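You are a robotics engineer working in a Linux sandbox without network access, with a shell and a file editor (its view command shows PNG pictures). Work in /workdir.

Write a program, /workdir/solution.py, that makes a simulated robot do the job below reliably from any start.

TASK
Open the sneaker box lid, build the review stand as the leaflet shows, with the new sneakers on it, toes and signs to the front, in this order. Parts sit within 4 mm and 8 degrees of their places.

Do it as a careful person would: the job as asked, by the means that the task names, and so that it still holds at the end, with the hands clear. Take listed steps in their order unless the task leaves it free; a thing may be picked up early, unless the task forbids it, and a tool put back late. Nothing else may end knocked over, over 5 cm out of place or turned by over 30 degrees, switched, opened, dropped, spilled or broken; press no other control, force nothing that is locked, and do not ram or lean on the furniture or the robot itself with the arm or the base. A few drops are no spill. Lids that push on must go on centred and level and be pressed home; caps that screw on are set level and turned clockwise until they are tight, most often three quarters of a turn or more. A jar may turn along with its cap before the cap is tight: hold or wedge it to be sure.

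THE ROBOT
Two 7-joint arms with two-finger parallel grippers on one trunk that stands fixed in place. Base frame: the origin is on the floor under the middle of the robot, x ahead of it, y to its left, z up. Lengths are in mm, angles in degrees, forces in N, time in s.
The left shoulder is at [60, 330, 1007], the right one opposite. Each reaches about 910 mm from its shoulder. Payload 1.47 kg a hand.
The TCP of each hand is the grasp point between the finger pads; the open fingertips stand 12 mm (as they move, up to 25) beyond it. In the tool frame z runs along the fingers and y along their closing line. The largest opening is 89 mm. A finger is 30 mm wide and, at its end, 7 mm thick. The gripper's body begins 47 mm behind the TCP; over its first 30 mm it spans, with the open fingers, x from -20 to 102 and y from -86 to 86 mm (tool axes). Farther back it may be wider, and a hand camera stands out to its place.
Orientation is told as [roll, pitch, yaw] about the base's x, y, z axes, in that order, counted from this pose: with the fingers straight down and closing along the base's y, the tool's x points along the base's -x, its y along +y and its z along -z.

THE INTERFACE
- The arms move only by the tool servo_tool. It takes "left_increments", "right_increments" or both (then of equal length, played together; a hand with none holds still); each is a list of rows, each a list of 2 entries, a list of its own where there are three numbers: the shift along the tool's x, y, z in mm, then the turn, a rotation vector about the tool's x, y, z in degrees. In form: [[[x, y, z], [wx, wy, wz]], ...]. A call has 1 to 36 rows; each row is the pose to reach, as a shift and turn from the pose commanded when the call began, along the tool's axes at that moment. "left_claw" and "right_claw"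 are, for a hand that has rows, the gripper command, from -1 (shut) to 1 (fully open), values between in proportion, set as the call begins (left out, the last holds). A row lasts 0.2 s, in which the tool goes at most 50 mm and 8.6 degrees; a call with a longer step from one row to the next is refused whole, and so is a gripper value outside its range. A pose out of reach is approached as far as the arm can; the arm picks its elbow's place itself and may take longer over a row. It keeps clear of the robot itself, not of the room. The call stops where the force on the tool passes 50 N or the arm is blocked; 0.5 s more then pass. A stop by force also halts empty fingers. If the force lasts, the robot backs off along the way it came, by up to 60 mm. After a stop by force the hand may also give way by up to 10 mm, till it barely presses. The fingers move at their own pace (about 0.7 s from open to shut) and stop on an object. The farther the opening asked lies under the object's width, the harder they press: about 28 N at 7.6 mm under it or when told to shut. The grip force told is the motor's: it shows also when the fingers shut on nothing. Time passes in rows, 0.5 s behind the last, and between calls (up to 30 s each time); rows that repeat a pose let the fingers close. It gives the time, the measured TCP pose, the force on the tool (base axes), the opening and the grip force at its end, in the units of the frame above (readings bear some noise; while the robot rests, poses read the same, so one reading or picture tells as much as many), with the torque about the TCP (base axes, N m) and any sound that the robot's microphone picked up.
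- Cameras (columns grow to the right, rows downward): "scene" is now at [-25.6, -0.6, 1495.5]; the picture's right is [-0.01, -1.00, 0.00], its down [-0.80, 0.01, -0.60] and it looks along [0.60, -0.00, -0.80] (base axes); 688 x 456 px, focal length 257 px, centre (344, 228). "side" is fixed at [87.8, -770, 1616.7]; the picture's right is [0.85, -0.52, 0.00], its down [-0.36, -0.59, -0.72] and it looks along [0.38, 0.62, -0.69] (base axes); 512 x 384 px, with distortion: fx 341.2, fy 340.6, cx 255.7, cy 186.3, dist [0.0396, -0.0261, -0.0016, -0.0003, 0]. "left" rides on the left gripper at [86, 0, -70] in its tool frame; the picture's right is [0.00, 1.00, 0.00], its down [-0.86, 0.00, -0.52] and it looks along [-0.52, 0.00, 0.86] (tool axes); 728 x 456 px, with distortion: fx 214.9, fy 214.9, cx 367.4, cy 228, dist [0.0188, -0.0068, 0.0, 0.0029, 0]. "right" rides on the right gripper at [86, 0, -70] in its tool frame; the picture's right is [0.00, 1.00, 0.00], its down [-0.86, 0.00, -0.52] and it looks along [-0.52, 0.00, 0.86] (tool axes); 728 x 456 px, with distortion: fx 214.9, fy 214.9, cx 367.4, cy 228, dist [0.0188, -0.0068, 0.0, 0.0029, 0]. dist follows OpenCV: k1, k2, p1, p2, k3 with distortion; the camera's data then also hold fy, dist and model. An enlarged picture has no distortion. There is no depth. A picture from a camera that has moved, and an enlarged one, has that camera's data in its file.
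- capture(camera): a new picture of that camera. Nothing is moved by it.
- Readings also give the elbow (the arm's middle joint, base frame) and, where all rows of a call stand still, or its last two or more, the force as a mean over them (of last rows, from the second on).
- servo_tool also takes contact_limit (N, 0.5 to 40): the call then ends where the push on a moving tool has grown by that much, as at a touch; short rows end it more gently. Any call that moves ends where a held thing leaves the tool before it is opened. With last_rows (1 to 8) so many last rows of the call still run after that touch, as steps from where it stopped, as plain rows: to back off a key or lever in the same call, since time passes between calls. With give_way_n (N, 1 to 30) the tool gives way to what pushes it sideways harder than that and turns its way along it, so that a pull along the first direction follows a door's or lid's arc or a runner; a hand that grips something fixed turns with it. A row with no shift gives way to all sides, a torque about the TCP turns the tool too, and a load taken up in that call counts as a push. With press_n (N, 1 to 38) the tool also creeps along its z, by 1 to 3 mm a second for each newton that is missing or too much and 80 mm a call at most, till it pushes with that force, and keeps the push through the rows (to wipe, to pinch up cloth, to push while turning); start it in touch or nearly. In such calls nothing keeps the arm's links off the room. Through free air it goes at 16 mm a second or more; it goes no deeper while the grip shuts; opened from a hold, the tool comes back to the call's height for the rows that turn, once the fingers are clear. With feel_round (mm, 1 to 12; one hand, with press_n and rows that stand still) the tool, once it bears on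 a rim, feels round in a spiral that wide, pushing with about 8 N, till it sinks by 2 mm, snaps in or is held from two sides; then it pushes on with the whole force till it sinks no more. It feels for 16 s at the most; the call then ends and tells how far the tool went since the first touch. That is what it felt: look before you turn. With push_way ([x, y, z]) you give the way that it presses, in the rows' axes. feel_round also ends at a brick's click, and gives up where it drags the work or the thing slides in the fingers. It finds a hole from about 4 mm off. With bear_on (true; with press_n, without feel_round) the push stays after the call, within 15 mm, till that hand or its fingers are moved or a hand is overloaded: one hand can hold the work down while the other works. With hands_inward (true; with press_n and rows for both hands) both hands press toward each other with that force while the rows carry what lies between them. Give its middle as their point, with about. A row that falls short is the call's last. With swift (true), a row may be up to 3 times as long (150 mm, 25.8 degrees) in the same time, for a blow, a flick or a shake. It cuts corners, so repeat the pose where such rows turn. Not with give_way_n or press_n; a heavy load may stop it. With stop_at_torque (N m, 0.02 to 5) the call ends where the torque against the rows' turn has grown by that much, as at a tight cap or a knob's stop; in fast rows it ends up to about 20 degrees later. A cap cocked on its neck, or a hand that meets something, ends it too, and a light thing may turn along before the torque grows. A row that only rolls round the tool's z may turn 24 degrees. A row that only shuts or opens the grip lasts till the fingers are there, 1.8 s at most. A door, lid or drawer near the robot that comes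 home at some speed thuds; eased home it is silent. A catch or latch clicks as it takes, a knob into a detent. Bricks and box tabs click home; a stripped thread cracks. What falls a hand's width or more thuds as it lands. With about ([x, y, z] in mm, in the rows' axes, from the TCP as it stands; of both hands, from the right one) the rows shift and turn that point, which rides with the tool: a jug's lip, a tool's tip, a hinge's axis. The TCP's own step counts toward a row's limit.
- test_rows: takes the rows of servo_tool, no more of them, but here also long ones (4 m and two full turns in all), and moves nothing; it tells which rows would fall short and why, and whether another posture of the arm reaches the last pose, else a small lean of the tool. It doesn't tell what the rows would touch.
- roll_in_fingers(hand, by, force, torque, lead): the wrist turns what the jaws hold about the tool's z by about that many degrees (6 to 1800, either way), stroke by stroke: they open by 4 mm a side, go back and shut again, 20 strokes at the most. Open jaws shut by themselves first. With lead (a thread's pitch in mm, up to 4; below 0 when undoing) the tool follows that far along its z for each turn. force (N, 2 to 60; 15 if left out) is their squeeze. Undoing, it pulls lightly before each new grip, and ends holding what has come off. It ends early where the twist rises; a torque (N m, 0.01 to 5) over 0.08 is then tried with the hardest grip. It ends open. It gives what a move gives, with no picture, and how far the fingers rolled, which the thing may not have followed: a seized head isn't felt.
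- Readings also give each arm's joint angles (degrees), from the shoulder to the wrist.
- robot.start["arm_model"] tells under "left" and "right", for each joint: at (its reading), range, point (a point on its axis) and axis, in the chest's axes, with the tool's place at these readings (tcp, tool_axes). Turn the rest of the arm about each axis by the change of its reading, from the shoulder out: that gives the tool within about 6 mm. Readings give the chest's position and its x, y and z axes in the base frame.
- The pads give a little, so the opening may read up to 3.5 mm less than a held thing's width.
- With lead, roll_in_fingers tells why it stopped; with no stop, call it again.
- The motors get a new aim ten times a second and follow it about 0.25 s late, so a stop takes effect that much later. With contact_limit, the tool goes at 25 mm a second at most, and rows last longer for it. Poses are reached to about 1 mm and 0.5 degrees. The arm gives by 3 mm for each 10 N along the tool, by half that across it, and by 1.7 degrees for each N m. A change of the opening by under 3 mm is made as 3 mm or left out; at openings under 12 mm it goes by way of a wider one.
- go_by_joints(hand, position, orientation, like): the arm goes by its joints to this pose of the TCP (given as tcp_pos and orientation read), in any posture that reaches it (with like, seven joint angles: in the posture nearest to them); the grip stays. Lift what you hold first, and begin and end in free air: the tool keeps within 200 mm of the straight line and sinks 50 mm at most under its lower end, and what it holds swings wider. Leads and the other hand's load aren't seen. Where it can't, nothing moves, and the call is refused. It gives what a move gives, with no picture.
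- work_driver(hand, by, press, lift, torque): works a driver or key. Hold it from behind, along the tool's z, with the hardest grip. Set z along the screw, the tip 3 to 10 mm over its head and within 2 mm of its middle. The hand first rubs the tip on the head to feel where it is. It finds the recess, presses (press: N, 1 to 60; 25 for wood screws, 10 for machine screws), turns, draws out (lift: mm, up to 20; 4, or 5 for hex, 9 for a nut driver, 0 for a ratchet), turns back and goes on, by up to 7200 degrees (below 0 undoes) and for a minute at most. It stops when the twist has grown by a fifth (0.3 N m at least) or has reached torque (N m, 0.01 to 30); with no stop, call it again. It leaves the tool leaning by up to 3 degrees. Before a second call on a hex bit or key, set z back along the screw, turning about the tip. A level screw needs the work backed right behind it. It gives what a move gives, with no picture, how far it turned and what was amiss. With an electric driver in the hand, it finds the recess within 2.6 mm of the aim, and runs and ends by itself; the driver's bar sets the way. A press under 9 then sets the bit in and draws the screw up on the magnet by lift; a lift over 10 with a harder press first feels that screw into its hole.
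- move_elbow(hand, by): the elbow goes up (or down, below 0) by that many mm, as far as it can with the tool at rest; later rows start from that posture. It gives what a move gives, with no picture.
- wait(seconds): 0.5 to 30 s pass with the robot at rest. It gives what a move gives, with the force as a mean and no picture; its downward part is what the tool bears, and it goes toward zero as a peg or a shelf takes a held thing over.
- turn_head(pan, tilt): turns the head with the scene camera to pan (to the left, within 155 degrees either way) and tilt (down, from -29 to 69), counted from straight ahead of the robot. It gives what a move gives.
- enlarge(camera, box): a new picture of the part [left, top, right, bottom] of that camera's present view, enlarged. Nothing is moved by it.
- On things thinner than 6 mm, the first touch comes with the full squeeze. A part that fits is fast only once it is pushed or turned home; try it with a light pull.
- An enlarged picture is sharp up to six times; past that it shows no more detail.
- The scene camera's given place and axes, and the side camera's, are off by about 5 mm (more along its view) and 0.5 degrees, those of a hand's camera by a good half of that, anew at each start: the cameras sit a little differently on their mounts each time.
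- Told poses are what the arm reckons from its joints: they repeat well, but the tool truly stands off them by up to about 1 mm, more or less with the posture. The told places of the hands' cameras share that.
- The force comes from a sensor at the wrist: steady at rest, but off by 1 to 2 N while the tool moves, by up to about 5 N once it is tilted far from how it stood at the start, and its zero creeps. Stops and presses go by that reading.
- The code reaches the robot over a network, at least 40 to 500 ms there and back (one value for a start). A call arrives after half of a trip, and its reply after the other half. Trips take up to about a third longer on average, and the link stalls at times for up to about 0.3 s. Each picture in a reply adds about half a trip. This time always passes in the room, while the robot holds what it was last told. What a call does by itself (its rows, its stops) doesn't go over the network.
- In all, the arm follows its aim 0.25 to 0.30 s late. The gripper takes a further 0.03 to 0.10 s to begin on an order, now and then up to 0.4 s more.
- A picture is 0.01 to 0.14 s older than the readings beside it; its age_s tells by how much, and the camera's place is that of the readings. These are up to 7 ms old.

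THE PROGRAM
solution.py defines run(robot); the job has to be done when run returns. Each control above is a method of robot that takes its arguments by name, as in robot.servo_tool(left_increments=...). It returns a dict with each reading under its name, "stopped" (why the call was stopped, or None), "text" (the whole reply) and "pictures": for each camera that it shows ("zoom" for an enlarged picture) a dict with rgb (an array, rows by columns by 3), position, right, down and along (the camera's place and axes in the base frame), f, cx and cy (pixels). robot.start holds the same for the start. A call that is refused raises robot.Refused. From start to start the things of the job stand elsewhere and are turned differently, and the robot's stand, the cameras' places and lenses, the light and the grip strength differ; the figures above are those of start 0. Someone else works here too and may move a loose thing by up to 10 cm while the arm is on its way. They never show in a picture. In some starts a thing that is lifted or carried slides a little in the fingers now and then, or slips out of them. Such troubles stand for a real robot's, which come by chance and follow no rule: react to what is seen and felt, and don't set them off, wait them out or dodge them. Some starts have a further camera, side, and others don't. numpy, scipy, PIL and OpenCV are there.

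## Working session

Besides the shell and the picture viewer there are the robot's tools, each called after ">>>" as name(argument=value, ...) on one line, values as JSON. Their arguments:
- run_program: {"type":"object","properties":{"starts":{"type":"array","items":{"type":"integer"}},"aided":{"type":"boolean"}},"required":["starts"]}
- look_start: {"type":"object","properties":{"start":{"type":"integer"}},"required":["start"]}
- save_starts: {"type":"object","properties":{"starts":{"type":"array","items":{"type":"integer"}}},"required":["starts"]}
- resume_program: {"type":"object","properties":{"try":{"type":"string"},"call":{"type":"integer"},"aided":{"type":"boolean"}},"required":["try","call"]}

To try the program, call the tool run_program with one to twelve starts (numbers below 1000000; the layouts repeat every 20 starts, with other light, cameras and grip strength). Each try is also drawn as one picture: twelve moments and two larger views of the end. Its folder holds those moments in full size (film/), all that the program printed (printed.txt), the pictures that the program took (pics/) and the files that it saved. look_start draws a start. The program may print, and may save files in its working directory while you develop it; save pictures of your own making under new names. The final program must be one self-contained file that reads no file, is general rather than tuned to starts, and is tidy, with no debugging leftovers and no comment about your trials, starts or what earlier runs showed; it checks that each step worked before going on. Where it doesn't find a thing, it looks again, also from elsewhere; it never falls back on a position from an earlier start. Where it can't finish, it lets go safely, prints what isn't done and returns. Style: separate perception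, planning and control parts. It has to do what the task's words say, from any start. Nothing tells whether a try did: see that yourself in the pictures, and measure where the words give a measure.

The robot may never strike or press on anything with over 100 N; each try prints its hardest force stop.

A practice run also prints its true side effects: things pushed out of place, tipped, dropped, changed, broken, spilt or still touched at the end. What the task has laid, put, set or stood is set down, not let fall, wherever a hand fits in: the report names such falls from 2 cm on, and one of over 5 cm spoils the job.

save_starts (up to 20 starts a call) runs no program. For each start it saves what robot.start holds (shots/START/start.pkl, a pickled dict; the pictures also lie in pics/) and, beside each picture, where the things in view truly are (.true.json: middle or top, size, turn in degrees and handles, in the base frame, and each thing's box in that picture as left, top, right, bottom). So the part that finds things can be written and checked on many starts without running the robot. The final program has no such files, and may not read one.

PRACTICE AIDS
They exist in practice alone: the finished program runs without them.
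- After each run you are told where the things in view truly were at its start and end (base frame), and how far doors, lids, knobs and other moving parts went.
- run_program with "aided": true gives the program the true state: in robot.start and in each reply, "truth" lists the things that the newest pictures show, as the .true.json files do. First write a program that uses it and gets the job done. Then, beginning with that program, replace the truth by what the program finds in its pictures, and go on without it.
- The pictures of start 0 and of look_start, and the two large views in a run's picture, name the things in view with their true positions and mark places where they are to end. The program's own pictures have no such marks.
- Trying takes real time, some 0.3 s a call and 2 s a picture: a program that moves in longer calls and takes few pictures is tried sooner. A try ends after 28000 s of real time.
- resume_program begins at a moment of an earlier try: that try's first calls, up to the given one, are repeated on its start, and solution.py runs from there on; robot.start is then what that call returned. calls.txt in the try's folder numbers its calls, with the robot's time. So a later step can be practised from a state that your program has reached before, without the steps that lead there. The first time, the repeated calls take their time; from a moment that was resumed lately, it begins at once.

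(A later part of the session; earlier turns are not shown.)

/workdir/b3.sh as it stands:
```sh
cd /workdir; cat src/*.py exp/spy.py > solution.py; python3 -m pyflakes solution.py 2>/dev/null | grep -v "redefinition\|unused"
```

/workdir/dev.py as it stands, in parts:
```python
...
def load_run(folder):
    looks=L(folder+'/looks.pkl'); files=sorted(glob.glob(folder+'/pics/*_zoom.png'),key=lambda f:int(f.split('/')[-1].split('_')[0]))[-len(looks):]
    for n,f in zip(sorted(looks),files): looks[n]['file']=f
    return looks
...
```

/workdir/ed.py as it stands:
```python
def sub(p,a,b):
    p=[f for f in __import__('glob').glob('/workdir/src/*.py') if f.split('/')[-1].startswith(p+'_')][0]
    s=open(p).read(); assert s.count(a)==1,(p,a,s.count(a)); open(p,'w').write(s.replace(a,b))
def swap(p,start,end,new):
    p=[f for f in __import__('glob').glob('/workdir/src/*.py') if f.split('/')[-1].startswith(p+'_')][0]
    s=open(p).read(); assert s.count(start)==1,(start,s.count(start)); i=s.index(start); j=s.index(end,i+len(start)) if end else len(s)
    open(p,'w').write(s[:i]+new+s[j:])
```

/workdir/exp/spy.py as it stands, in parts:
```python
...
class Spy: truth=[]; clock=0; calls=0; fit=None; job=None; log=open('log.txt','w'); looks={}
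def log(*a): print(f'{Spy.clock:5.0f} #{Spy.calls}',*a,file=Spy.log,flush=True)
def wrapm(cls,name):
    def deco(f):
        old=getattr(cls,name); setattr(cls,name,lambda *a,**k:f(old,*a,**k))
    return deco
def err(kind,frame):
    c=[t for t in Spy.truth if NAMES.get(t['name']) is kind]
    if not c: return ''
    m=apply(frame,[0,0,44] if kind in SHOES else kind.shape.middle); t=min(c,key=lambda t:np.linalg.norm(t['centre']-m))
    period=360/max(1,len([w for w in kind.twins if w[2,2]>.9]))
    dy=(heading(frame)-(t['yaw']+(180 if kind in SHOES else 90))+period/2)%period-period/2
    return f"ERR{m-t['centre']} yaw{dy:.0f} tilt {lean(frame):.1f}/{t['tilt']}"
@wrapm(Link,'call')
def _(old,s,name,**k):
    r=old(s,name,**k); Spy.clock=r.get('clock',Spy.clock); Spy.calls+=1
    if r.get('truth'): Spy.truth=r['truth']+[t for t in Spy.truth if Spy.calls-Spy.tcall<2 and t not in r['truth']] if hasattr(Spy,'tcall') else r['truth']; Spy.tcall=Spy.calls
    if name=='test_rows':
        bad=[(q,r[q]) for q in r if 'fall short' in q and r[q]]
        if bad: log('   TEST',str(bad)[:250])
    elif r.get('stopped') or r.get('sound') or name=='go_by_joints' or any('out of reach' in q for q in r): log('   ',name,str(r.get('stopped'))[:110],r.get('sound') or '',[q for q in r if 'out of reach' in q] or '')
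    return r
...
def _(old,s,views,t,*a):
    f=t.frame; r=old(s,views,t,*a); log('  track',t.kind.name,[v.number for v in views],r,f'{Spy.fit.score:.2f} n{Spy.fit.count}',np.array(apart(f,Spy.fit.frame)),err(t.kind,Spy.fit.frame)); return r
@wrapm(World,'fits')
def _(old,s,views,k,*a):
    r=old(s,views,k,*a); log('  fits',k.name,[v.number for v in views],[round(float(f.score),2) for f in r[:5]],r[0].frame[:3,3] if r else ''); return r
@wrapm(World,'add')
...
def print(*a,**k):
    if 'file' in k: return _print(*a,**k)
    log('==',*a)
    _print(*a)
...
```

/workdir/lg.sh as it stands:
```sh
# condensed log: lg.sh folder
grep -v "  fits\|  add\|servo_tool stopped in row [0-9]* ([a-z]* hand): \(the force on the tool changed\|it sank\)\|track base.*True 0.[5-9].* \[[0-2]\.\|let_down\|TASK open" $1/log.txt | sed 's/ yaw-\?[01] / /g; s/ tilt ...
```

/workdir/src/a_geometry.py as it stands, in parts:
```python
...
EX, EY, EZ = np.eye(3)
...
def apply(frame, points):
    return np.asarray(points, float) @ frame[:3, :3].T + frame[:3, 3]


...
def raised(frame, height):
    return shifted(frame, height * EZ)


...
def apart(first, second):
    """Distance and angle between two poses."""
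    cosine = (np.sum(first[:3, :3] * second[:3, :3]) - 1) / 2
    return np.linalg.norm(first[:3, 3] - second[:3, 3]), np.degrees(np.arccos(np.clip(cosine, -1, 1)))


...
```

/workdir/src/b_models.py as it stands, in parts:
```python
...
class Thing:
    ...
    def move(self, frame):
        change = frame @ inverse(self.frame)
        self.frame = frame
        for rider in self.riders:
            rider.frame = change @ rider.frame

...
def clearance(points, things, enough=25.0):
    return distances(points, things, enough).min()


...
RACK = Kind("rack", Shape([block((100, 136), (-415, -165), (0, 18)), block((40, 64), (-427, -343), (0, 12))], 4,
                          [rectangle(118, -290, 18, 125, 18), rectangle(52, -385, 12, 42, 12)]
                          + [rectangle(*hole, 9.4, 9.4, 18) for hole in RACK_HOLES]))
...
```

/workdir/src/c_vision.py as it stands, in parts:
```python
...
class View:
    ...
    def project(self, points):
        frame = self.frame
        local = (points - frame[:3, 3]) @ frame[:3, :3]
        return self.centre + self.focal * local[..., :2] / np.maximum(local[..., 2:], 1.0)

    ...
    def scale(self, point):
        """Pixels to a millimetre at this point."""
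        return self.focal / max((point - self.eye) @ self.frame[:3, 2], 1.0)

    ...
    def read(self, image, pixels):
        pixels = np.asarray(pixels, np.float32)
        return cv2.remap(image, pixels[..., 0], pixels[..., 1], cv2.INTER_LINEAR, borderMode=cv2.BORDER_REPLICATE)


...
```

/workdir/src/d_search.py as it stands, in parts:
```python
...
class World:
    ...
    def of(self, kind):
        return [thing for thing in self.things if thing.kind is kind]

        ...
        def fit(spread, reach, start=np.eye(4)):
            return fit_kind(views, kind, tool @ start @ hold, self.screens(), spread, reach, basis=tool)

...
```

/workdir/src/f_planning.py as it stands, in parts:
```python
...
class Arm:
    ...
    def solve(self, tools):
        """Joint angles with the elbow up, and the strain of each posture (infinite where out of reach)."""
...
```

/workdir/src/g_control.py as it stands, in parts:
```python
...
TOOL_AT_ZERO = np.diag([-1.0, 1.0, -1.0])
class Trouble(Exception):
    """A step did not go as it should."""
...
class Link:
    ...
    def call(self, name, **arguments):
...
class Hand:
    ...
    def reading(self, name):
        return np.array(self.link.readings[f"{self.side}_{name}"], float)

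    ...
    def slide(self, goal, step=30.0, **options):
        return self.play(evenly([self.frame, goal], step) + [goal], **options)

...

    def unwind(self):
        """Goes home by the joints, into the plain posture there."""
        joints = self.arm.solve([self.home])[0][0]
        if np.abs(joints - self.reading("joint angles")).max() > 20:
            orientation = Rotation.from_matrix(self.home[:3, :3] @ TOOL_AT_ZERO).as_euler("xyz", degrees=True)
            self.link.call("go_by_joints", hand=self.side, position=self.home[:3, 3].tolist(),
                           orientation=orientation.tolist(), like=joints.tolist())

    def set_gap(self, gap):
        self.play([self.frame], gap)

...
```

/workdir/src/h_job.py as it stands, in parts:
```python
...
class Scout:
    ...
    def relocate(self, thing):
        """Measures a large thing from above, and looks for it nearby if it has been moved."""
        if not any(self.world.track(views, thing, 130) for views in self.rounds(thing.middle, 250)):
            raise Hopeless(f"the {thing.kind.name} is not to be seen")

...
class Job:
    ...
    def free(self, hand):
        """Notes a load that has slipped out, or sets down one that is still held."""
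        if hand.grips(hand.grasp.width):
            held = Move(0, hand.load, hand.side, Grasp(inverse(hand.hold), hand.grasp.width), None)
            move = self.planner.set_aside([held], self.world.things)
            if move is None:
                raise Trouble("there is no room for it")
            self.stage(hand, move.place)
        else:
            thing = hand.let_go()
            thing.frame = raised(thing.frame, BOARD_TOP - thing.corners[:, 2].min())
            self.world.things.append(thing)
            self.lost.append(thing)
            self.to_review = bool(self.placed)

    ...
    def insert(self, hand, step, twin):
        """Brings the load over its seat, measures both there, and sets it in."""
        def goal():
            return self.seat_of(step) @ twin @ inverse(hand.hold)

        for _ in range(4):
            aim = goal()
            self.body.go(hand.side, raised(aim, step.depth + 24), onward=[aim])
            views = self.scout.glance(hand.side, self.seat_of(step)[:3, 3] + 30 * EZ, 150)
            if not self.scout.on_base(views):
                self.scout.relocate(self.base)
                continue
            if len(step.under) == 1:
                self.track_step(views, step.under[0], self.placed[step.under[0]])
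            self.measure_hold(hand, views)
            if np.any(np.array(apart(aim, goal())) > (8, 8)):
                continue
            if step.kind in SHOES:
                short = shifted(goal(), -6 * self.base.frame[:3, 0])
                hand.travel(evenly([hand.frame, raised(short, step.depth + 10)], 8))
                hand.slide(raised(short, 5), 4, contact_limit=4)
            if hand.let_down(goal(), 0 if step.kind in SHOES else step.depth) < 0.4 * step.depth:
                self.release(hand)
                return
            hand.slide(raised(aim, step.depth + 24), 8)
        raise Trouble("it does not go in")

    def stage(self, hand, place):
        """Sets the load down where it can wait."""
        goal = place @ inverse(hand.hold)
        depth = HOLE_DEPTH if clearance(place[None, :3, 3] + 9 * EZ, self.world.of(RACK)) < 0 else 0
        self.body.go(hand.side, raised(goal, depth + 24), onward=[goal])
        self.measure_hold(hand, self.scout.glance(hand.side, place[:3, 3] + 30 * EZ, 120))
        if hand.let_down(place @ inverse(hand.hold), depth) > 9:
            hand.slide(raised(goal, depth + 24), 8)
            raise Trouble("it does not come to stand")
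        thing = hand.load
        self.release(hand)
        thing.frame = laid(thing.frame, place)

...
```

View /workdir/pics/m1.png

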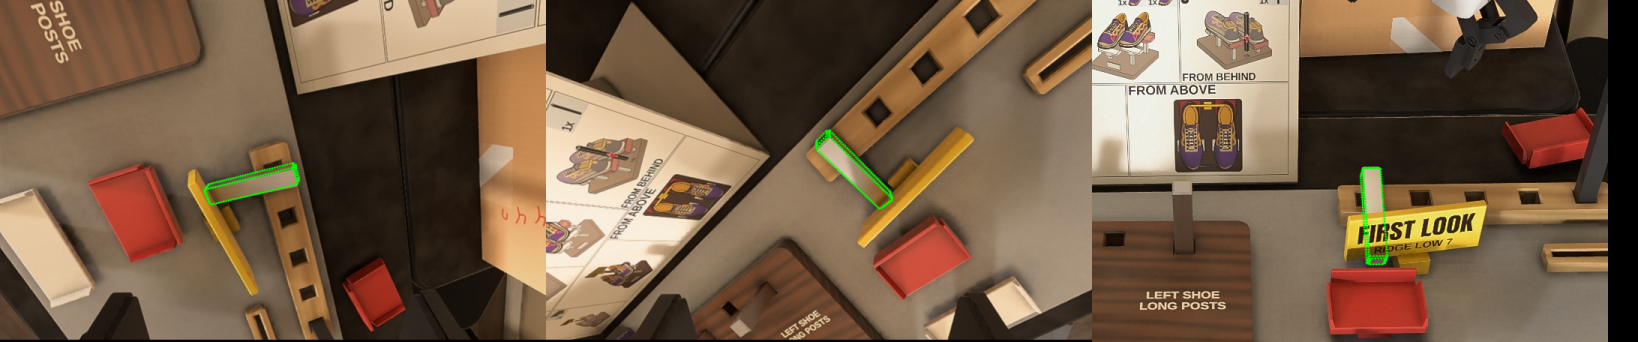

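```bash
cd /workdir && cat > /tmp/p3.py <<'EOF'
from ed import *
swap('g','''    def unwind(self)''','''    def set_gap''','''    def unwind(self):
        """Goes home by the joints, into the plain posture there, if the robot finds a way."""
        joints = self.arm.solve([self.home])[0][0]
        if np.abs(joints - self.reading("joint angles")).max() > 20:
            orientation = Rotation.from_matrix(self.home[:3, :3] @ TOOL_AT_ZERO).as_euler("xyz", degrees=True)
            with contextlib.suppress(Trouble):
                self.link.call("go_by_joints", hand=self.side, position=self.home[:3, 3].tolist(),
                               orientation=orientation.tolist(), like=joints.tolist())

''')
sub('h','''            if move is None:
                raise Trouble("there is no room for it")
            self.stage(hand, move.place)
''','''            self.stage(hand, move.place if move else hand.load.frame)
''')
sub('h','''clearance(place[None, :3, 3] + 9 * EZ, self.world.of(RACK)) < 0 else 0''','''clearance(apply(place, hand.load.kind.skin), self.world.of(RACK)) < -3 else 0''')
sub('h','''            hand.slide(raised(aim, step.depth + 24), 8)
        raise Trouble("it does not go in")''','''            hand.slide(raised(aim, step.depth + 24), 8)
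            self.scout.relocate(self.base)
        raise Trouble("it does not go in")''')
EOF
python3 /tmp/p3.py
python3 - <<'EOF'
s=open('/workdir/exp/spy.py').read()
a=s.index("    if r.get('truth'): Spy.truth="); b=s.index("\n",a)
s=s[:a]+"    if r.get('truth'): Spy.truth=r['truth']"+s[b:]
s=s.replace("""    f=t.frame; r=old(s,views,t,*a); log('  track',t.kind.name,[v.number for v in views],r,f'{Spy.fit.score:.2f} n{Spy.fit.count}',np.array(apart(f,Spy.fit.frame)),err(t.kind,Spy.fit.frame)); return r
""","""    f=t.frame; r=old(s,views,t,*a); log('  track',t.kind.name,[v.number for v in views],r,f'{Spy.fit.score:.2f} n{Spy.fit.count}',np.array(apart(f,t.frame)),err(t.kind,t.frame)); return r
@wrapm(World,'confirm')
def _(old,s,views,t):
    f=t.frame; r=old(s,views,t); log('  track',t.kind.name,[v.number for v in views],r,f'{Spy.fit.score:.2f} n{Spy.fit.count}',np.array(apart(f,t.frame)),err(t.kind,t.frame)); return r
@wrapm(World,'tie')
def _(old,s,v,t):
    a=v.project(t.middle); r=old(s,v,t); d=np.linalg.norm(v.project(t.middle)-a)/v.scale(t.middle)
    if not r or d>2.5: log('  tie',v.number,r,f'{Spy.fit.score:.2f} n{Spy.fit.count} by {d:.1f}')
    return r
@wrapm(Planner,'detour')
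def _(old,s,*a):
    r=old(s,*a); log('   detour',r and len(r)); return r
""")
s=s.replace("""def _(old,s,views,k,*a):
    r=old(s,views,k,*a); log('  fits'""","""def _(old,s,views,k,*a,**kw):
    r=old(s,views,k,*a,**kw); log('  fits'""")
s=s.replace("""def _(old,s,name,**k):
    r=old(s,name,**k);""","""def _(old,s,name,**k):
    try: r=old(s,name,**k)
    except Trouble as e: log('   REFUSED',name,str(e)[:200]); raise
    pass;""")
open('/workdir/exp/spy.py','w').write(s)
EOF
sh b3.sh; (python3 t5.py p 0 1 2 3 4 5 6 7 8 9 > /tmp/t5a.txt 2>&1 &) ; python3 t5.py p 10 11 12 13 14 15 16 17 18 19 > /tmp/t5b.txt 2>&1; sleep 20; cat /tmp/t5a.txt /tmp/t5b.txt
```

```text
0 [504. -48.] scor:R26/14 shor:R19/14 shor:R21/0 long:R6/0 long:R6/0 heel:R8/0 heel:R13/0 toe :R11/0 toe :R14/0 righ:L18/5 left:L15/15 mast:R6/0 titl:R6/0 11s
1 [600.  90.] scor:R31/14 shor:L29/30 shor:R71/45 long:R13/14 long:R13/14 heel:L19/14 *mast:R13/14 *heel:R68/30 heel:R28/14 toe :L6/0 toe :R10/0 righ:L16/15 left:L14/15 mast:R31/30 titl:R46/45 6s
2 [495. -60.] scor:R26/14 shor:R10/0 shor:R10/0 long:R6/0 long:R6/0 heel:R6/0 heel:R8/0 toe :R11/0 toe :L16/14 righ:L18/5 left:R16/15 mast:R6/0 titl:R6/0 12s
3 [600. -10.] scor:R44/14 shor:R36/14 *long:R98/59 shor:R30/30 long:R13/14 long:R13/14 heel:R25/14 heel:R30/14 toe :R6/0 toe :R6/0 righ:L16/15 left:L20/15 mast:R21/14 titl:R31/45 11s
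4 [495.  40.] scor:R26/14 shor:R13/0 shor:R18/0 long:R6/0 long:R6/0 heel:R17/0 heel:R14/0 toe :L6/0 toe :R18/14 righ:L18/5 left:L18/5 mast:R6/0 titl:R13/14 12s
5 [ 555. -112.] scor:R45/30 shor:R32/14 shor:R34/30 long:R6/0 long:R6/0 heel:R6/0 heel:R6/0 toe :R7/0 toe :R8/0 righ:L17/15 left:L29/30 mast:R13/14 titl:R11/0 6s
6 [545.  90.] *heel:R6/0 scor:R26/14 shor:R28/30 shor:R42/30 long:R9/0 long:R6/0 heel:L6/0 heel:R11/0 toe :R6/0 toe :R15/0 righ:L18/5 left:L17/15 mast:R24/30 titl:R28/30 10s
7 [600. -60.] scor:R26/14 shor:R35/14 shor:R64/45 long:R13/14 long:R13/14 heel:R21/14 heel:R6/0 toe :R6/0 toe :R28/30 righ:L16/15 left:L28/30 mast:R18/14 titl:R28/45 7s
8 [545. -10.] scor:R26/14 shor:R18/0 shor:R10/0 long:R6/0 long:R6/0 heel:R15/0 heel:R22/0 toe :L6/0 toe :R6/0 righ:L18/5 left:L16/15 mast:R13/0 titl:R17/14 11s
9 [545. -10.] scor:R26/14 shor:R19/14 shor:R15/0 long:R6/0 long:R6/0 heel:R15/0 heel:R13/0 toe :R8/0 toe :R13/0 righ:L18/5 left:L16/15 mast:R13/0 titl:R17/14 10s
10 [600.  38.] scor:R40/30 shor:R32/30 shor:R42/30 long:R13/14 long:R13/14 heel:L32/30 heel:R21/14 toe :R6/0 toe :R6/0 righ:L16/15 left:L14/15 mast:R28/30 titl:R37/45 8s
11 [495.  90.] scor:R26/14 shor:L10/0 shor:R17/0 long:R6/0 long:R6/0 heel:R17/14 heel:R12/0 toe :L6/0 toe :R6/0 righ:L18/5 left:L18/5 mast:R13/14 titl:L13/14 13s
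12 [600. -60.] scor:R26/14 shor:R19/14 shor:R11/0 long:R13/14 long:R13/14 heel:R23/14 heel:R14/0 toe :R6/0 toe :R6/0 righ:L16/15 left:L28/30 mast:R18/14 titl:R28/45 9s
13 [600.  40.] scor:R26/14 shor:R32/30 shor:R123/59 long:R13/14 long:R13/14 heel:L32/30 *mast:R13/14 heel:R32/30 toe :R6/0 toe :R6/0 righ:L16/15 left:L14/15 mast:R27/30 titl:R37/45 8s
14 [ 600. -110.] scor:R37/14 shor:R32/14 *mast:R16/14 *long:R13/14 *heel:R62/30 *shor:R102/59 shor:R10/0 long:R6/0 long:R36/14 heel:R15/0 heel:R6/0 toe :R6/0 toe :R6/0 righ:L16/15 left:L39/40 mast:R15/14 titl:R25/30 20s
15 [565. -46.] scor:R26/14 shor:R28/30 *mast:R6/0 *shor:R158/14 shor:R98/59 long:R6/0 long:R13/14 heel:R14/0 heel:R13/0 toe :R6/0 toe :R7/0 righ:L18/5 left:L18/15 mast:R13/14 titl:R19/14 19s
16 [455. -12.] scor:R26/14 shor:R10/0 shor:R24/0 long:R6/0 long:R6/0 heel:R7/0 heel:R8/0 toe :L6/0 toe :R21/0 righ:L18/5 left:L18/15 mast:R6/0 titl:R6/0 12s
17 [521. -55.] scor:R26/14 shor:R10/0 shor:R32/14 long:R6/0 long:R6/0 heel:R7/0 heel:R11/0 toe :R6/0 toe :R14/0 righ:L18/5 left:L15/15 mast:R6/0 titl:R8/0 10s
18 [565.  44.] scor:R26/14 shor:R25/14 *long:R26/14 *shor:R71/75 shor:R10/0 long:R7/0 long:R6/0 heel:L17/14 heel:R9/0 toe :L6/0 toe :R8/0 righ:L18/5 left:L16/15 mast:R20/14 titl:R27/30 19s
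19 [600.  40.] scor:R26/14 shor:R28/30 shor:R38/30 long:R13/14 long:R13/14 heel:R24/30 heel:R27/14 toe :R6/0 toe :R6/0 righ:L16/15 left:L14/15 mast:R28/30 titl:R37/45 5s
```

>>> run_program(starts=[21,33,34,35], aided=true)

```text
start 21: the program ran to its end; ended at 1337 s after 520 calls; force stops 0; side effects: none; picture: runs/025_start21/film.png
truly, at the start (base frame, mm): sneaker box lid middle [645.0, 371.0, 831.0], turned to -0.0 degrees (shut 0.0, open 165.0); stand base middle [645.0, 90.0, 728.0], turned -90.0 degrees; short stand post middle [889.0, -129.0, 735.0], turned -81.0 degrees; short stand post middle [520.0, -319.0, 741.0], turned -66.0 degrees; heel rest middle [630.0, -135.0, 735.0], turned -90.0 degrees; toe rest middle [540.0, -140.0, 732.0], turned -90.0 degrees; long stand post middle [763.0, -190.0, 761.0], turned -90.0 degrees; long stand post middle [763.0, -240.0, 761.0], turned -90.0 degrees; heel rest middle [842.0, -326.0, 729.0], turned 104.0 degrees; toe rest middle [604.0, -435.0, 726.0], turned -180.0 degrees; sign mast middle [763.0, -340.0, 811.0], turned -90.0 degrees; title sign middle [701.0, -175.0, 749.0], turned -90.0 degrees; score plate middle [697.0, -335.0, 738.0], turned -90.0 degrees
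truly, at the end (base frame, mm): sneaker box lid middle [648.0, 613.0, 872.0], turned to 165.0 degrees (shut 0.0, open 165.0); stand base middle [615.0, -56.0, 728.0], turned -121.0 degrees; short stand post middle [617.0, 15.0, 747.0], turned -31.0 degrees; short stand post middle [731.0, -52.0, 747.0], turned -120.0 degrees; heel rest middle [734.0, -54.0, 776.0], turned -119.0 degrees; toe rest middle [617.0, 15.0, 773.0], turned -121.0 degrees; right trail sneaker middle [647.0, -2.0, 826.0], turned 149.0 degrees; long stand post middle [668.0, -159.0, 767.0], turned -121.0 degrees; long stand post middle [554.0, -92.0, 767.0], turned -31.0 degrees; heel rest middle [671.0, -161.0, 816.0], turned -120.0 degrees; toe rest middle [554.0, -92.0, 813.0], turned 60.0 degrees; left trail sneaker middle [582.0, -110.0, 866.0], turned 150.0 degrees; sign mast middle [820.0, -135.0, 733.0], turned -36.0 degrees; title sign middle [708.0, -263.0, 749.0], turned -56.0 degrees; score plate middle [522.0, -1.0, 744.0], turned -121.0 degrees; sneaker box middle [645.0, 389.0, 775.0], turned -91.0 degrees
truly, parts that move: sneaker box lid turns from 0 (shut) to 165 (open) degrees: -0 at the start, -0 to 165 on the way, 165 at the end; left long carton flap turns from 0 (shut) to 160 (open) degrees: 0 at the start, 0 to 0 on the way, 0 at the end; right long carton flap turns from 0 (shut) to 160 (open) degrees: 0 at the start, 0 to 0 on the way, 0 at the end
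trying to place the mast: the right hand did not arrive: out of reach
trying to set down the mast: the mast slipped out
given up: a left sneaker is not to be seen
not done: the score plate, the right sneaker, the left sneaker, the mast, the title sign
clock 1337.0 calls 520 looks 134 cpu 711

start 33: the program ran to its end; ended at 763 s after 287 calls; force stops 0; side effects: none; picture: runs/025_start33/film.png
truly, at the start (base frame, mm): sneaker box lid middle [645.0, 321.0, 831.0], turned to -0.0 degrees (shut 0.0, open 165.0); stand base middle [645.0, 40.0, 728.0], turned -90.0 degrees; short stand post middle [836.0, -194.0, 735.0], turned -25.0 degrees; short stand post middle [770.0, -449.0, 741.0], turned -166.0 degrees; heel rest middle [630.0, -185.0, 735.0], turned -90.0 degrees; toe rest middle [517.0, -196.0, 732.0], turned 124.0 degrees; long stand post middle [763.0, -240.0, 761.0], turned -90.0 degrees; long stand post middle [763.0, -290.0, 761.0], turned -90.0 degrees; heel rest middle [843.0, -299.0, 729.0], turned -150.0 degrees; toe rest middle [621.0, -423.0, 732.0], turned 74.0 degrees; sign mast middle [763.0, -390.0, 811.0], turned -90.0 degrees; title sign middle [701.0, -225.0, 749.0], turned -90.0 degrees; score plate middle [697.0, -385.0, 738.0], turned -90.0 degrees
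truly, at the end (base frame, mm): sneaker box lid middle [645.0, 560.0, 872.0], turned to 165.0 degrees (shut 0.0, open 165.0); stand base middle [607.0, 34.0, 728.0], turned -89.0 degrees; short stand post middle [572.0, 96.0, 747.0], turned 90.0 degrees; short stand post middle [704.0, 98.0, 747.0], turned -179.0 degrees; heel rest middle [630.0, -185.0, 735.0], turned -90.0 degrees; toe rest middle [517.0, -196.0, 732.0], turned 124.0 degrees; right trail sneaker middle [645.0, 386.0, 763.0], turned 180.0 degrees; long stand post middle [706.0, -26.0, 767.0], turned -89.0 degrees; long stand post middle [763.0, -290.0, 761.0], turned -90.0 degrees; heel rest middle [843.0, -299.0, 729.0], turned -150.0 degrees; toe rest middle [621.0, -423.0, 732.0], turned 74.0 degrees; left trail sneaker middle [645.0, 284.0, 763.0], turned 180.0 degrees; sign mast middle [763.0, -390.0, 811.0], turned -90.0 degrees; title sign middle [701.0, -225.0, 749.0], turned -90.0 degrees; score plate middle [499.0, 33.0, 744.0], turned -89.0 degrees; sneaker box middle [645.0, 335.0, 775.0], turned -90.0 degrees
truly, parts that move: sneaker box lid turns from 0 (shut) to 165 (open) degrees: -0 at the start, -0 to 165 on the way, 165 at the end; left long carton flap turns from 0 (shut) to 160 (open) degrees: 0 at the start, 0 to 0 on the way, 0 at the end
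trying to place the front long post: the fingers shut to 0 mm instead of 16
given up: a long post is not to be seen
not done: the front long post, the right heel rest, the left heel rest, the right toe rest, the left toe rest, the right sneaker, the left sneaker, the mast, the title sign
clock 762.7 calls 287 looks 84 cpu 316

start 34: the program ran to its end; ended at 636 s after 259 calls; force stops 0; side effects: none; picture: runs/025_start34/film.png
truly, at the start (base frame, mm): sneaker box lid middle [645.0, 171.0, 831.0], turned to -0.0 degrees (shut 0.0, open 165.0); stand base middle [645.0, -110.0, 728.0], turned -90.0 degrees; short stand post middle [828.0, -385.0, 735.0], turned 100.0 degrees; short stand post middle [827.0, -515.0, 718.0], turned 15.0 degrees; heel rest middle [616.0, -309.0, 735.0], turned -95.0 degrees; toe rest middle [540.0, -340.0, 732.0], turned -90.0 degrees; long stand post middle [763.0, -390.0, 761.0], turned -90.0 degrees; long stand post middle [763.0, -440.0, 761.0], turned -90.0 degrees; heel rest middle [824.0, -569.0, 729.0], turned -84.0 degrees; toe rest middle [626.0, -574.0, 732.0], turned 8.0 degrees; sign mast middle [763.0, -540.0, 811.0], turned -90.0 degrees; title sign middle [701.0, -375.0, 749.0], turned -90.0 degrees; score plate middle [697.0, -535.0, 738.0], turned -90.0 degrees
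truly, at the end (base frame, mm): sneaker box lid middle [668.0, 320.0, 872.0], turned to 165.0 degrees (shut 0.0, open 165.0); stand base middle [631.0, -205.0, 728.0], turned -90.0 degrees; short stand post middle [729.0, -142.0, 747.0], turned -180.0 degrees; short stand post middle [852.0, -518.0, 718.0], turned 78.0 degrees; heel rest middle [646.0, -403.0, 735.0], turned -95.0 degrees; toe rest middle [570.0, -434.0, 732.0], turned -89.0 degrees; right trail sneaker middle [668.0, 146.0, 763.0], turned -180.0 degrees; long stand post middle [795.0, -482.0, 761.0], turned -86.0 degrees; long stand post middle [794.0, -431.0, 761.0], turned -89.0 degrees; heel rest middle [845.0, -571.0, 729.0], turned -89.0 degrees; toe rest middle [659.0, -667.0, 732.0], turned 9.0 degrees; left trail sneaker middle [669.0, 44.0, 763.0], turned -180.0 degrees; sign mast middle [809.0, -643.0, 811.0], turned -90.0 degrees; title sign middle [730.0, -472.0, 749.0], turned -121.0 degrees; score plate middle [523.0, -206.0, 744.0], turned -90.0 degrees
truly, parts that move: sneaker box lid turns from 0 (shut) to 165 (open) degrees: -0 at the start, -0 to 165 on the way, 165 at the end; left long carton flap turns from 0 (shut) to 160 (open) degrees: 0 at the start, 0 to 0 on the way, 0 at the end; right long carton flap turns from 0 (shut) to 160 (open) degrees: 0 at the start, 0 to 0 on the way, 0 at the end; front short carton flap turns from 0 (shut) to 160 (open) degrees: -0 at the start, -0 to -0 on the way, -0 at the end
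trying to place the front short post: the right hand did not arrive: out of reach
trying to place the front short post: the right hand did not arrive: out of reach
trying to place the front short post: the right hand did not arrive: out of reach
trying to place the front short post: the right hand did not arrive: out of reach
trying to place the front short post: the fingers shut to 0 mm instead of 16
given up: could not place the front short post
not done: the front short post, the rear long post, the front long post, the right heel rest, the left heel rest, the right toe rest, the left toe rest, the right sneaker, the left sneaker, the mast, the title sign
clock 635.6 calls 259 looks 74 cpu 343

start 35: the program ran to its end; ended at 749 s after 410 calls; force stops 0; side effects: none; picture: runs/025_start35/film.png
truly, at the start (base frame, mm): sneaker box lid middle [582.0, 273.0, 831.0], turned to -0.0 degrees (shut 0.0, open 165.0); stand base middle [570.0, -46.0, 728.0], turned -91.0 degrees; short stand post middle [805.0, -270.0, 735.0], turned -38.0 degrees; short stand post middle [760.0, -457.0, 718.0], turned -111.0 degrees; heel rest middle [569.0, -233.0, 735.0], turned -90.0 degrees; toe rest middle [479.0, -238.0, 732.0], turned -90.0 degrees; long stand post middle [702.0, -287.0, 761.0], turned -90.0 degrees; long stand post middle [702.0, -337.0, 761.0], turned -90.0 degrees; heel rest middle [589.0, -511.0, 733.0], turned 81.0 degrees; toe rest middle [488.0, -407.0, 732.0], turned 83.0 degrees; sign mast middle [703.0, -437.0, 811.0], turned -90.0 degrees; title sign middle [640.0, -273.0, 749.0], turned -90.0 degrees; score plate middle [637.0, -433.0, 738.0], turned -90.0 degrees
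truly, at the end (base frame, mm): sneaker box lid middle [583.0, 515.0, 872.0], turned to 165.0 degrees (shut 0.0, open 165.0); stand base middle [570.0, -46.0, 728.0], turned -91.0 degrees; short stand post middle [670.0, 14.0, 747.0], turned -2.0 degrees; short stand post middle [538.0, 17.0, 747.0], turned 89.0 degrees; heel rest middle [674.0, 14.0, 776.0], turned -92.0 degrees; toe rest middle [535.0, -107.0, 813.0], turned -91.0 degrees; right trail sneaker middle [570.0, 16.0, 826.0], turned 179.0 degrees; long stand post middle [535.0, -107.0, 767.0], turned 89.0 degrees; long stand post middle [667.0, -110.0, 767.0], turned -91.0 degrees; heel rest middle [670.0, -110.0, 816.0], turned -92.0 degrees; toe rest middle [538.0, 17.0, 773.0], turned -91.0 degrees; left trail sneaker middle [566.0, -107.0, 866.0], turned 178.0 degrees; sign mast middle [678.0, -48.0, 817.0], turned -1.0 degrees; title sign middle [678.0, -48.0, 930.0], turned -90.0 degrees; score plate middle [462.0, -44.0, 744.0], turned -91.0 degrees; sneaker box middle [582.0, 290.0, 775.0], turned -90.0 degrees
truly, parts that move: sneaker box lid turns from 0 (shut) to 165 (open) degrees: -0 at the start, -0 to 165 on the way, 165 at the end; left long carton flap turns from 0 (shut) to 160 (open) degrees: 0 at the start, 0 to 0 on the way, 0 at the end; right long carton flap turns from 0 (shut) to 160 (open) degrees: 0 at the start, 0 to 0 on the way, 0 at the end
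trying to place the score plate: the score plate slipped out
done: the box is open and the stand is built
clock 749.1 calls 410 looks 99 cpu 115
```

```bash
cd /workdir; sh lg.sh runs/025_start34 175 | tail -75
```

```text
    3 #1     go_by_joints None  
    7 #2     go_by_joints None  
   25 #14   track base [14] True 0.56 n508 [5.5 0. ] ERR[ 0.5  0.9 -0. ]
   25 #14 calibrated right 0.78 [ 1.   0.9 -1.9] [-0.2 -0.1  0.1] ERR[ 0.4 -0.  -0. ]
   36 #22   track box [5] True 0.57 n384 [5.6 0.3] 
   36 #22   track leaflet [5] True 0.63 n160 [8.4 0.1] 
  265 #75     go_by_joints None  
  343 #103 calibrated left 0.79 [-1.5 -0.1 -3. ] [-0.2 -0.1  0.1] ERR[ 0.1 -0.8 -0. ]
  353 #111   track box [107, 110, 111] True 0.58 n802 [2.9 0.4] 
  360 #114   track box [114] False 0.19 n47 [0. 0.] 
  387 #125   track open box [121, 124, 125] True 0.75 n830 [2.4 0.5] 
  387 #125 MOVE ('score plate', 'right', 31, 'direct', 'tilt 0>0 w5 at [ 697.1 -535.4  738. ] margin 2.5')
  396 #128     go_by_joints None  
  402 #132   track score plate [132] True 0.88 n103 [1.7 0.5] ERR[1.2 0.8 0. ]
  408 #136   pinch 4.7 [ 0.1  0.1 -0.1] [ -17.   52.   -0.   72.    0.   56. -108.]
  416 #142   hold [141, 142] 0.82 n168 [0.1 0.4 0. ] [-0.2 -0.2  0.2] was ERR[ 0.4  1.2 -0.1] now ERR[ 0.9  1.2 -0. ]
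  422 #144     down  [ 0.2  0.1 -0.2] [0.  0.  0.8]
  425 #148   seated score plate [147, 148] True 0.81/0.81 n185 [-0.  0.  0.] [-0.4 -0.1 -0. ] ERR[0.9 0.7 0. ] [0.24, 0.0, 0.0, 0.0]
  425 #148 == placed score plate
  425 #148 TASK face_front
  432 #154   pinch 5.1 [-0.6  0.3 -0.6] [ 17.  28.   8. 115.  -7.  38. -60.]
  447 #165   track base [160, 164, 165] True 0.77 n1371 [3.5 0.2] ERR[ 0.  0. -0.]
  447 #165 MOVE ('short post', 'right', 28, 'direct', 'tilt 15>15 w16 at [ 829.3 -385.1  735. ] margin 2.5')
  453 #169   track short post [169] True 0.88 n88 [0.3 0.3] ERR[ 1.  -0.1  0. ]
  459 #172   pinch 16.0 [-0.1 -0.4  0.8] [ -7.  68.   5.  48.  -0.  49. -16.]
  467 #178   hold [177, 178] 0.84 n93 [-0.9 -0.   1.3] [-0.1  0.4  0. ] was ERR[-0.2  0.4  0.7] now ERR[-0.2  0.  -0.7]
  473 #180     down  [ 0.6 -0.1 -0.8] [ 0.8 -0.4  4. ]
  476 #184   seated rear short post [183, 184] True 0.89/0.89 n154 [ 0.1 -0.  -0. ] [-0.1  0.2 -0.5] ERR[ 0.6  0.2 -0. ] 
  476 #184 == placed rear short post
  476 #184 MOVE ('long post', 'right', 7, 'stage [ 763.3 -340.   716. ]', 'tilt 15>15 w16 at [ 763.8 -440.1  761. ] margin 2.5')
  483 #188   track long post [188] True 0.89 n96 [0.1 0.2] ERR[ 0.8 -0.2  0. ]
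  488 #191   pinch 16.0 [0.1 0.5 0.1] [-11.  49.   2.  78.   2.  38. -11.]
  496 #198   hold [197, 198] 0.77 n146 [-0.4  0.3 -0.3] [-0.4 -0.8 -0.1] was ERR[ 1.4  0.4 -0.3] now ERR[ 0.4 -0.2 -0.1]
  502 #200     down  [0.6 0.5 0.3] [0.  0.1 0.8]
  505 #202 MOVE ('heel rest', 'right', 52, 'stage [ 515.5 -720.1  710. ]', 'tilt 30>30 w80 at [ 824.2 -569.1  729.5] margin 0.5')
  510 #205 == trying to place the front short post: the right hand did not arrive: out of reach
  510 #205 MOVE ('heel rest', 'right', 60, 'stage [ 515.5 -720.1  710. ]', 'tilt 30>30 w80 at [ 824.2 -569.1  729.5] margin 0.5')
  519 #208 == trying to place the front short post: the right hand did not arrive: out of reach
  519 #208 MOVE ('heel rest', 'right', 78, 'stage [ 515.5 -720.1  710. ]', 'tilt 45>45 w80 at [ 824.2 -569.1  729.5] margin -2.0')
  530 #212   track heel rest [212] True 0.51 n234 [12.1 11.8] ERR[-8.8 -0.4  5.7] tilt 11.2/0
  530 #212 MOVE ('heel rest', 'right', 90, 'stage [ 515.5 -720.1  710. ]', 'tilt 40>45 w80 at [ 835.2 -571.4  734.7] margin -2.0')
  535 #216   track heel rest [216] True 0.83 n198 [14.4 12.4] ERR[ 0.9 -0.2  0.7] tilt 3.8/0
  535 #216 MOVE ('short post', 'right', 135, 'direct', 'tilt 45>45 w16 at [ 827.8 -514.3  718. ] margin -2.0')
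  540 #219 == trying to place the front short post: the right hand did not arrive: out of reach
  540 #219 MOVE ('short post', 'right', 189, 'stage [ 763.4 -540.   716. ]', 'tilt 45>45 w16 at [ 827.8 -514.3  718. ] margin -2.0')
  546 #222 == trying to place the front short post: the right hand did not arrive: out of reach
  546 #222 MOVE ('short post', 'right', 110, 'stage [ 515.5 -720.1  710. ]', 'tilt 30>60 w16 at [ 827.8 -514.3  718. ] margin -2.0')
  557 #226   track short post [226] True 0.63 n106 [30.5 41.6] ERR[-13.   -3.2  14.9] yaw16 tilt 125.8/90
  557 #226 MOVE ('short post', 'right', 117, 'stage [ 515.5 -720.1  760. ]', 'tilt 22>75 w16 at [ 839.  -521.2  732.9] margin -2.0')
  570 #230   track short post [230] True 0.68 n113 [19.4 25.4] ERR[ 0.3  1.2 31.3] yaw19 tilt 100.7/90
  570 #230 MOVE ('short post', 'right', 144, 'stage [ 503.  -741.8  718. ]', 'tilt 29>15 w16 at [ 852.3 -516.8  749.3] margin 2.5')
  578 #233   track short post [233] True 0.74 n79 [ 5.2 20.1] ERR[ 3.5  6.5 38. ] yaw17 tilt 81.9/90
  578 #233 MOVE ('short post', 'right', 63, 'direct', 'tilt 37>45 w16 at [ 855.5 -511.5  756. ] margin 2.5')
  582 #237   track short post [237] True 0.72 n114 [10.  23.9] ERR[-2.6  5.3 45.2] yaw18 tilt 58.3/90
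  582 #237 MOVE ('short post', 'right', 24, 'direct', 'tilt 28>30 w16 at [ 849.4 -512.7  763.2] margin 2.5')
  584 #240   track short post [240] True 0.65 n95 [4.5 0.1] ERR[-0.8  1.1 45.2] yaw18 tilt 58.3/90
  589 #243   pinch 0.0 [-0.2 -0.5  0.3] [-22.  63.  12.  61.  -3.  29. -24.]
  593 #245 == trying to place the front short post: the fingers shut to 0 mm instead of 16
  593 #245 TASK find_lost
  601 #252   track short post [248, 251, 252] False 0.53 n283 [0. 0.] ERR[-0.8  1.1 45.2] yaw18 tilt 58.3/90
  617 #256   track short post [251, 255, 256] True 0.54 n277 [31.1 32. ] ERR[0.4 0.3 1.5] yaw13 tilt 89.7/90
  617 #256 == given up: could not place the front short post
  636 #259 == not done: the front short post, the rear long post, the front long post, the right heel rest, the left heel rest, the right toe rest, the left toe rest, the righ
```

View /workdir/runs/025_start34/film.png

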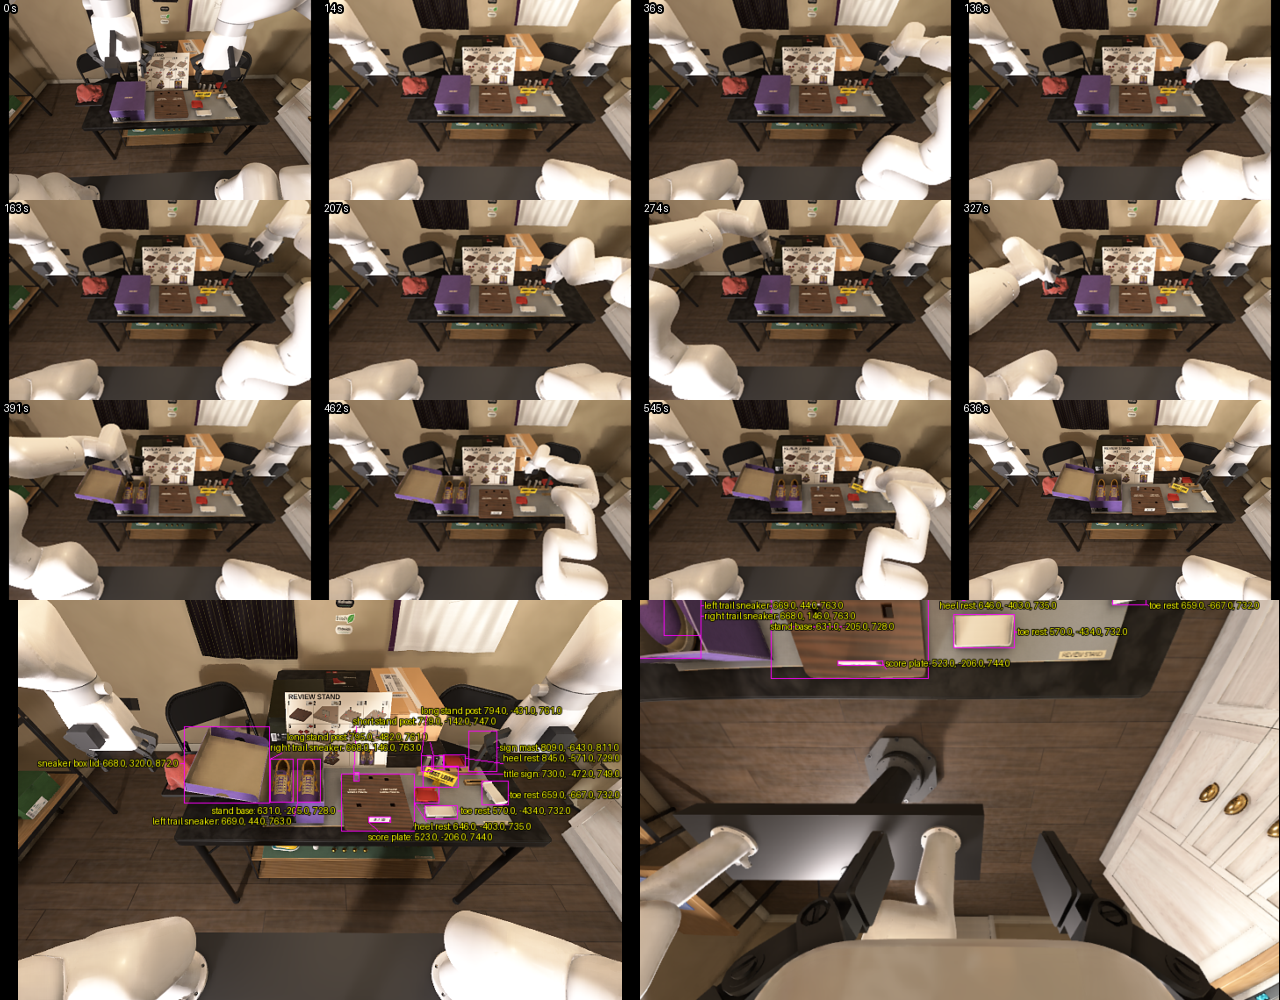

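```bash
cd /workdir && python3 - <<'EOF'
from dev import *
looks=load_run('runs/025_start34')
for n in sorted(looks):
    if n>=177:
        d={}
        for t in looks[n]['truth']: d.setdefault(t['name'],[]).append((t['centre'],t['yaw'],t['tilt']))
        print(n,looks[n]['camera'],{k[:9]:v for k,v in d.items() if k.split()[0] in('stand','sign','title','gray')})
EOF
sed -n '200,226p' runs/025_start34/calls.txt | cut -c1-200
```

```text
200 502.2 s servo_tool
201 503.3 s servo_tool
202 505.3 s servo_tool
203 506.8 s test_rows
204 509.2 s servo_tool
205 510.3 s servo_tool
206 511.8 s test_rows
207 518.1 s servo_tool
208 519.1 s servo_tool
209 521.2 s test_rows
210 528.4 s servo_tool
211 529.5 s servo_tool
212 529.6 s enlarge
213 532.0 s test_rows
214 534.3 s servo_tool
215 535.3 s servo_tool
216 535.5 s enlarge
217 537.4 s test_rows
218 539.2 s servo_tool
219 540.3 s servo_tool
220 544.2 s test_rows
221 545.4 s servo_tool
222 546.5 s servo_tool
223 554.3 s test_rows
224 555.9 s servo_tool
225 557.0 s servo_tool
226 557.2 s enlargeTraceback (most recent call last):
  File "<stdin>", line 6, in <module>
KeyError: 'yaw'
```

```bash
cd /workdir && sh lg.sh runs/025_start33 165 | tail -32; grep "  add" runs/025_start33/log.txt | cut -c1-120
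```

```text
  410 #159   seated rear short post [158, 159] True 0.71/0.69 n67 [-0.   0.2  0. ] [-0.9  0.   0. ] ERR[-1.1 -0.8 -0. ] 
  410 #159 == placed rear short post
  410 #159 MOVE ('short post', 'right', 30, 'direct', 'tilt 30>30 w16 at [ 833.6 -193.2  735. ] margin 2.5')
  420 #163   track short post [163] True 0.80 n55 [1.4 6.5] ERR[-1.7 -0.5  0. ]
  427 #167   pinch 15.8 [ 0.6 -0.3  0.6] [ 27.  67. -24.  59.   1.  34.  46.]
  439 #174   hold [173, 174] 0.67 n72 [-1.2 -0.   1.9] [0.1 0.7 0. ] was ERR[-0.2 -0.9  0.8] now ERR[-0.3 -0.6 -1.3]
  444 #176     down  [ 0.4  0.3 13.4] [-0.7 -0.6  0.9]
  446 #177     down  [ 0.2  0.3 13.2] [-0.5 -0.7  0.3]
  464 #178     down feel [ 0.9 -7.2 -1.8] [4.8 3.4 7.9]
  468 #182   track base [181] True 0.71 n202 [6.7 0.6] ERR[-0.7 -0.1  0. ]
  468 #182   seated front short post [181, 182] True 0.67/0.67 n95 [-0.1 -0.1  0. ] [ 0.  -0.2 -0.3] ERR[-0.8 -0.8  0. ] 
  468 #182 == placed front short post
  468 #182 MOVE ('long post', 'right', 8, 'direct', 'tilt 15>15 w16 at [ 761.2 -240.   761. ] margin 2.5')
  474 #185   track long post [185] True 0.86 n96 [0.9 1.2] ERR[-1.4 -0.8  0. ]
  480 #188   pinch 15.8 [ 0.6 -0.6  0.2] [ 5. 48.  4. 81. -9. 37. 14.]
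  487 #194   hold [193, 194] 0.87 n140 [-0.9  0.2  0. ] [ 0.1 -0.1 -0. ] was ERR[-1.  -0.6 -0.2] now ERR[-1.9 -0.8 -0.4]
  494 #196     down  [0.5 0.  0.2] [-2.  -0.6  4.1]
  498 #200   seated rear long post [199, 200] True 0.83/0.83 n226 [ 0.  0. -0.] [-0.1  0.1  0.1] ERR[-1.7 -1.1 -0. ] 
  498 #200 == placed rear long post
  498 #200 MOVE ('long post', 'right', 66, 'direct', 'tilt 45>45 w16 at [ 500.8 -390.1  724. ] margin 2.5')
  505 #204   track long post [204] True 0.47 n96 [1.5 1.7] ERR[-262.3  -99.3  -37. ] yaw2 tilt 90.0/0
  512 #207   pinch 0.0 [ 0.3 -0.1 -0.6] [ 46.  33. -31. 126. -40.  46. 139.]
  515 #209 == trying to place the front long post: the fingers shut to 0 mm instead of 16
  515 #209 TASK find_lost
  530 #218   track long post [213, 217, 218] False 0.50 n451 [0. 0.] ERR[-262.3  -99.3  -37. ] yaw2 tilt 90.0/0
  549 #222   track long post [217, 221, 222] False 0.45 n438 [0. 0.] ERR[-262.3  -99.3  -37. ] yaw2 tilt 90.0/0
  571 #227   track long post [221, 226, 227] False 0.44 n445 [0. 0.] ERR[-262.3  -99.3  -37. ] yaw2 tilt 90.0/0
  643 #248    TEST [('right hand would fall short', 'row 4, 5, 6, 7, 8, 9, 10, 11, 12 (row 4: joint 1 at its end (1 is at the shoulder); short by 4.0 mm and 7.0 degr
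  643 #249    TEST [('right hand would fall short', 'row 1, 2 (row 1: joint 1 at its end (1 is at the shoulder); short by 5.0 mm and 0.0 degrees; another posture of 
  650 #251     go_by_joints None  
  746 #284 == given up: a long post is not to be seen
  763 #287 == not done: the front long post, the right heel rest, the left heel rest, the right toe rest, the left toe rest, the right sneaker, the left sneaker, the
    8 #5   add box [657.7 339.2 716. ] 1 
    8 #5   add base [658.5  43.4 716. ] 1 ERR[13.5  3.4  0. ] yaw1 tilt 0.0/0
    8 #5   add leaflet [936.4  91.1 710. ] 2 
   31 #16   add work board [640.   -6.2 716. ] 0 
   31 #16   add rack [640.   -6.2 716. ] 0 
   31 #16   add table [640.   -6.2 716. ] 0 
   31 #16   add what stands behind [640.   -6.2 716. ] 0 
   44 #24   add title sign [ 698.5 -225.9  716. ] 0 ERR[-2.5 -0.9  0.5] yaw0 tilt 0.0/0
   44 #24   add heel rest [ 625.  -186.3  716. ] 0 ERR[-1.8 -1.3  0.5] yaw-0 tilt 0.0/0
   44 #24   add heel rest [ 838.7 -296.1  711.7] -59 ERR[-2.9 -0.3  2.2] yaw1 tilt 1.4/0
   44 #24   add toe rest [ 513.9 -198.   716. ] 35 ERR[-3.1 -2.   0.5] yaw1 tilt 0.0/0
   44 #24   add toe rest [ 618.7 -424.9  716. ] 163 ERR[-2.3 -1.9  0.5] yaw-1 tilt 0.0/0
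   78 #28   add short post [ 833.6 -193.2  710. ] -18 ERR[-2.4  0.8  0. ] yaw7 tilt 0.0/0
   78 #28   add short post [ 768.5 -449.6  716. ] 15 ERR[-1.5 -0.6  0. ] yaw1 tilt 0.0/0
  113 #32   add mast [ 762.  -390.1  716. ] -1 ERR[-1.  -0.1  0. ] yaw-1 tilt 0.0/0
  113 #32   add long post [ 761.2 -240.   716. ] 1 ERR[-1.8  0.   0. ] yaw1 tilt 0.0/0
  154 #40   add score plate [ 695.5 -386.7  716. ] -1 ERR[-1.5 -1.7  0. ] yaw-1 tilt 0.0/0
  208 #58   add long post [ 501.  -435.1  724. ] 0 ERR[-262.2 -100.1  -37. ] yaw0 tilt 90.0/0
  279 #87   add lid [645.7 440.6 836. ] 0 
  290 #95   add right sneaker [644.3 385.4 719. ] 0 ERR[-0.7 -0.6  0. ] yaw0 tilt 0.0/0
  290 #95   add right sneaker [645.  283.3 719. ] 0 ERR[  -0.  -102.7    0. ] yaw0 tilt 0.0/0
  290 #95   add right sneaker [644.3 385.4 719. ] 0 ERR[-0.7 -0.6  0. ] yaw0 tilt 0.0/0
  290 #95   add left sneaker [644.8 283.3 719. ] 0 ERR[-0.2 -0.7  0. ] yaw0 tilt 0.0/0
```

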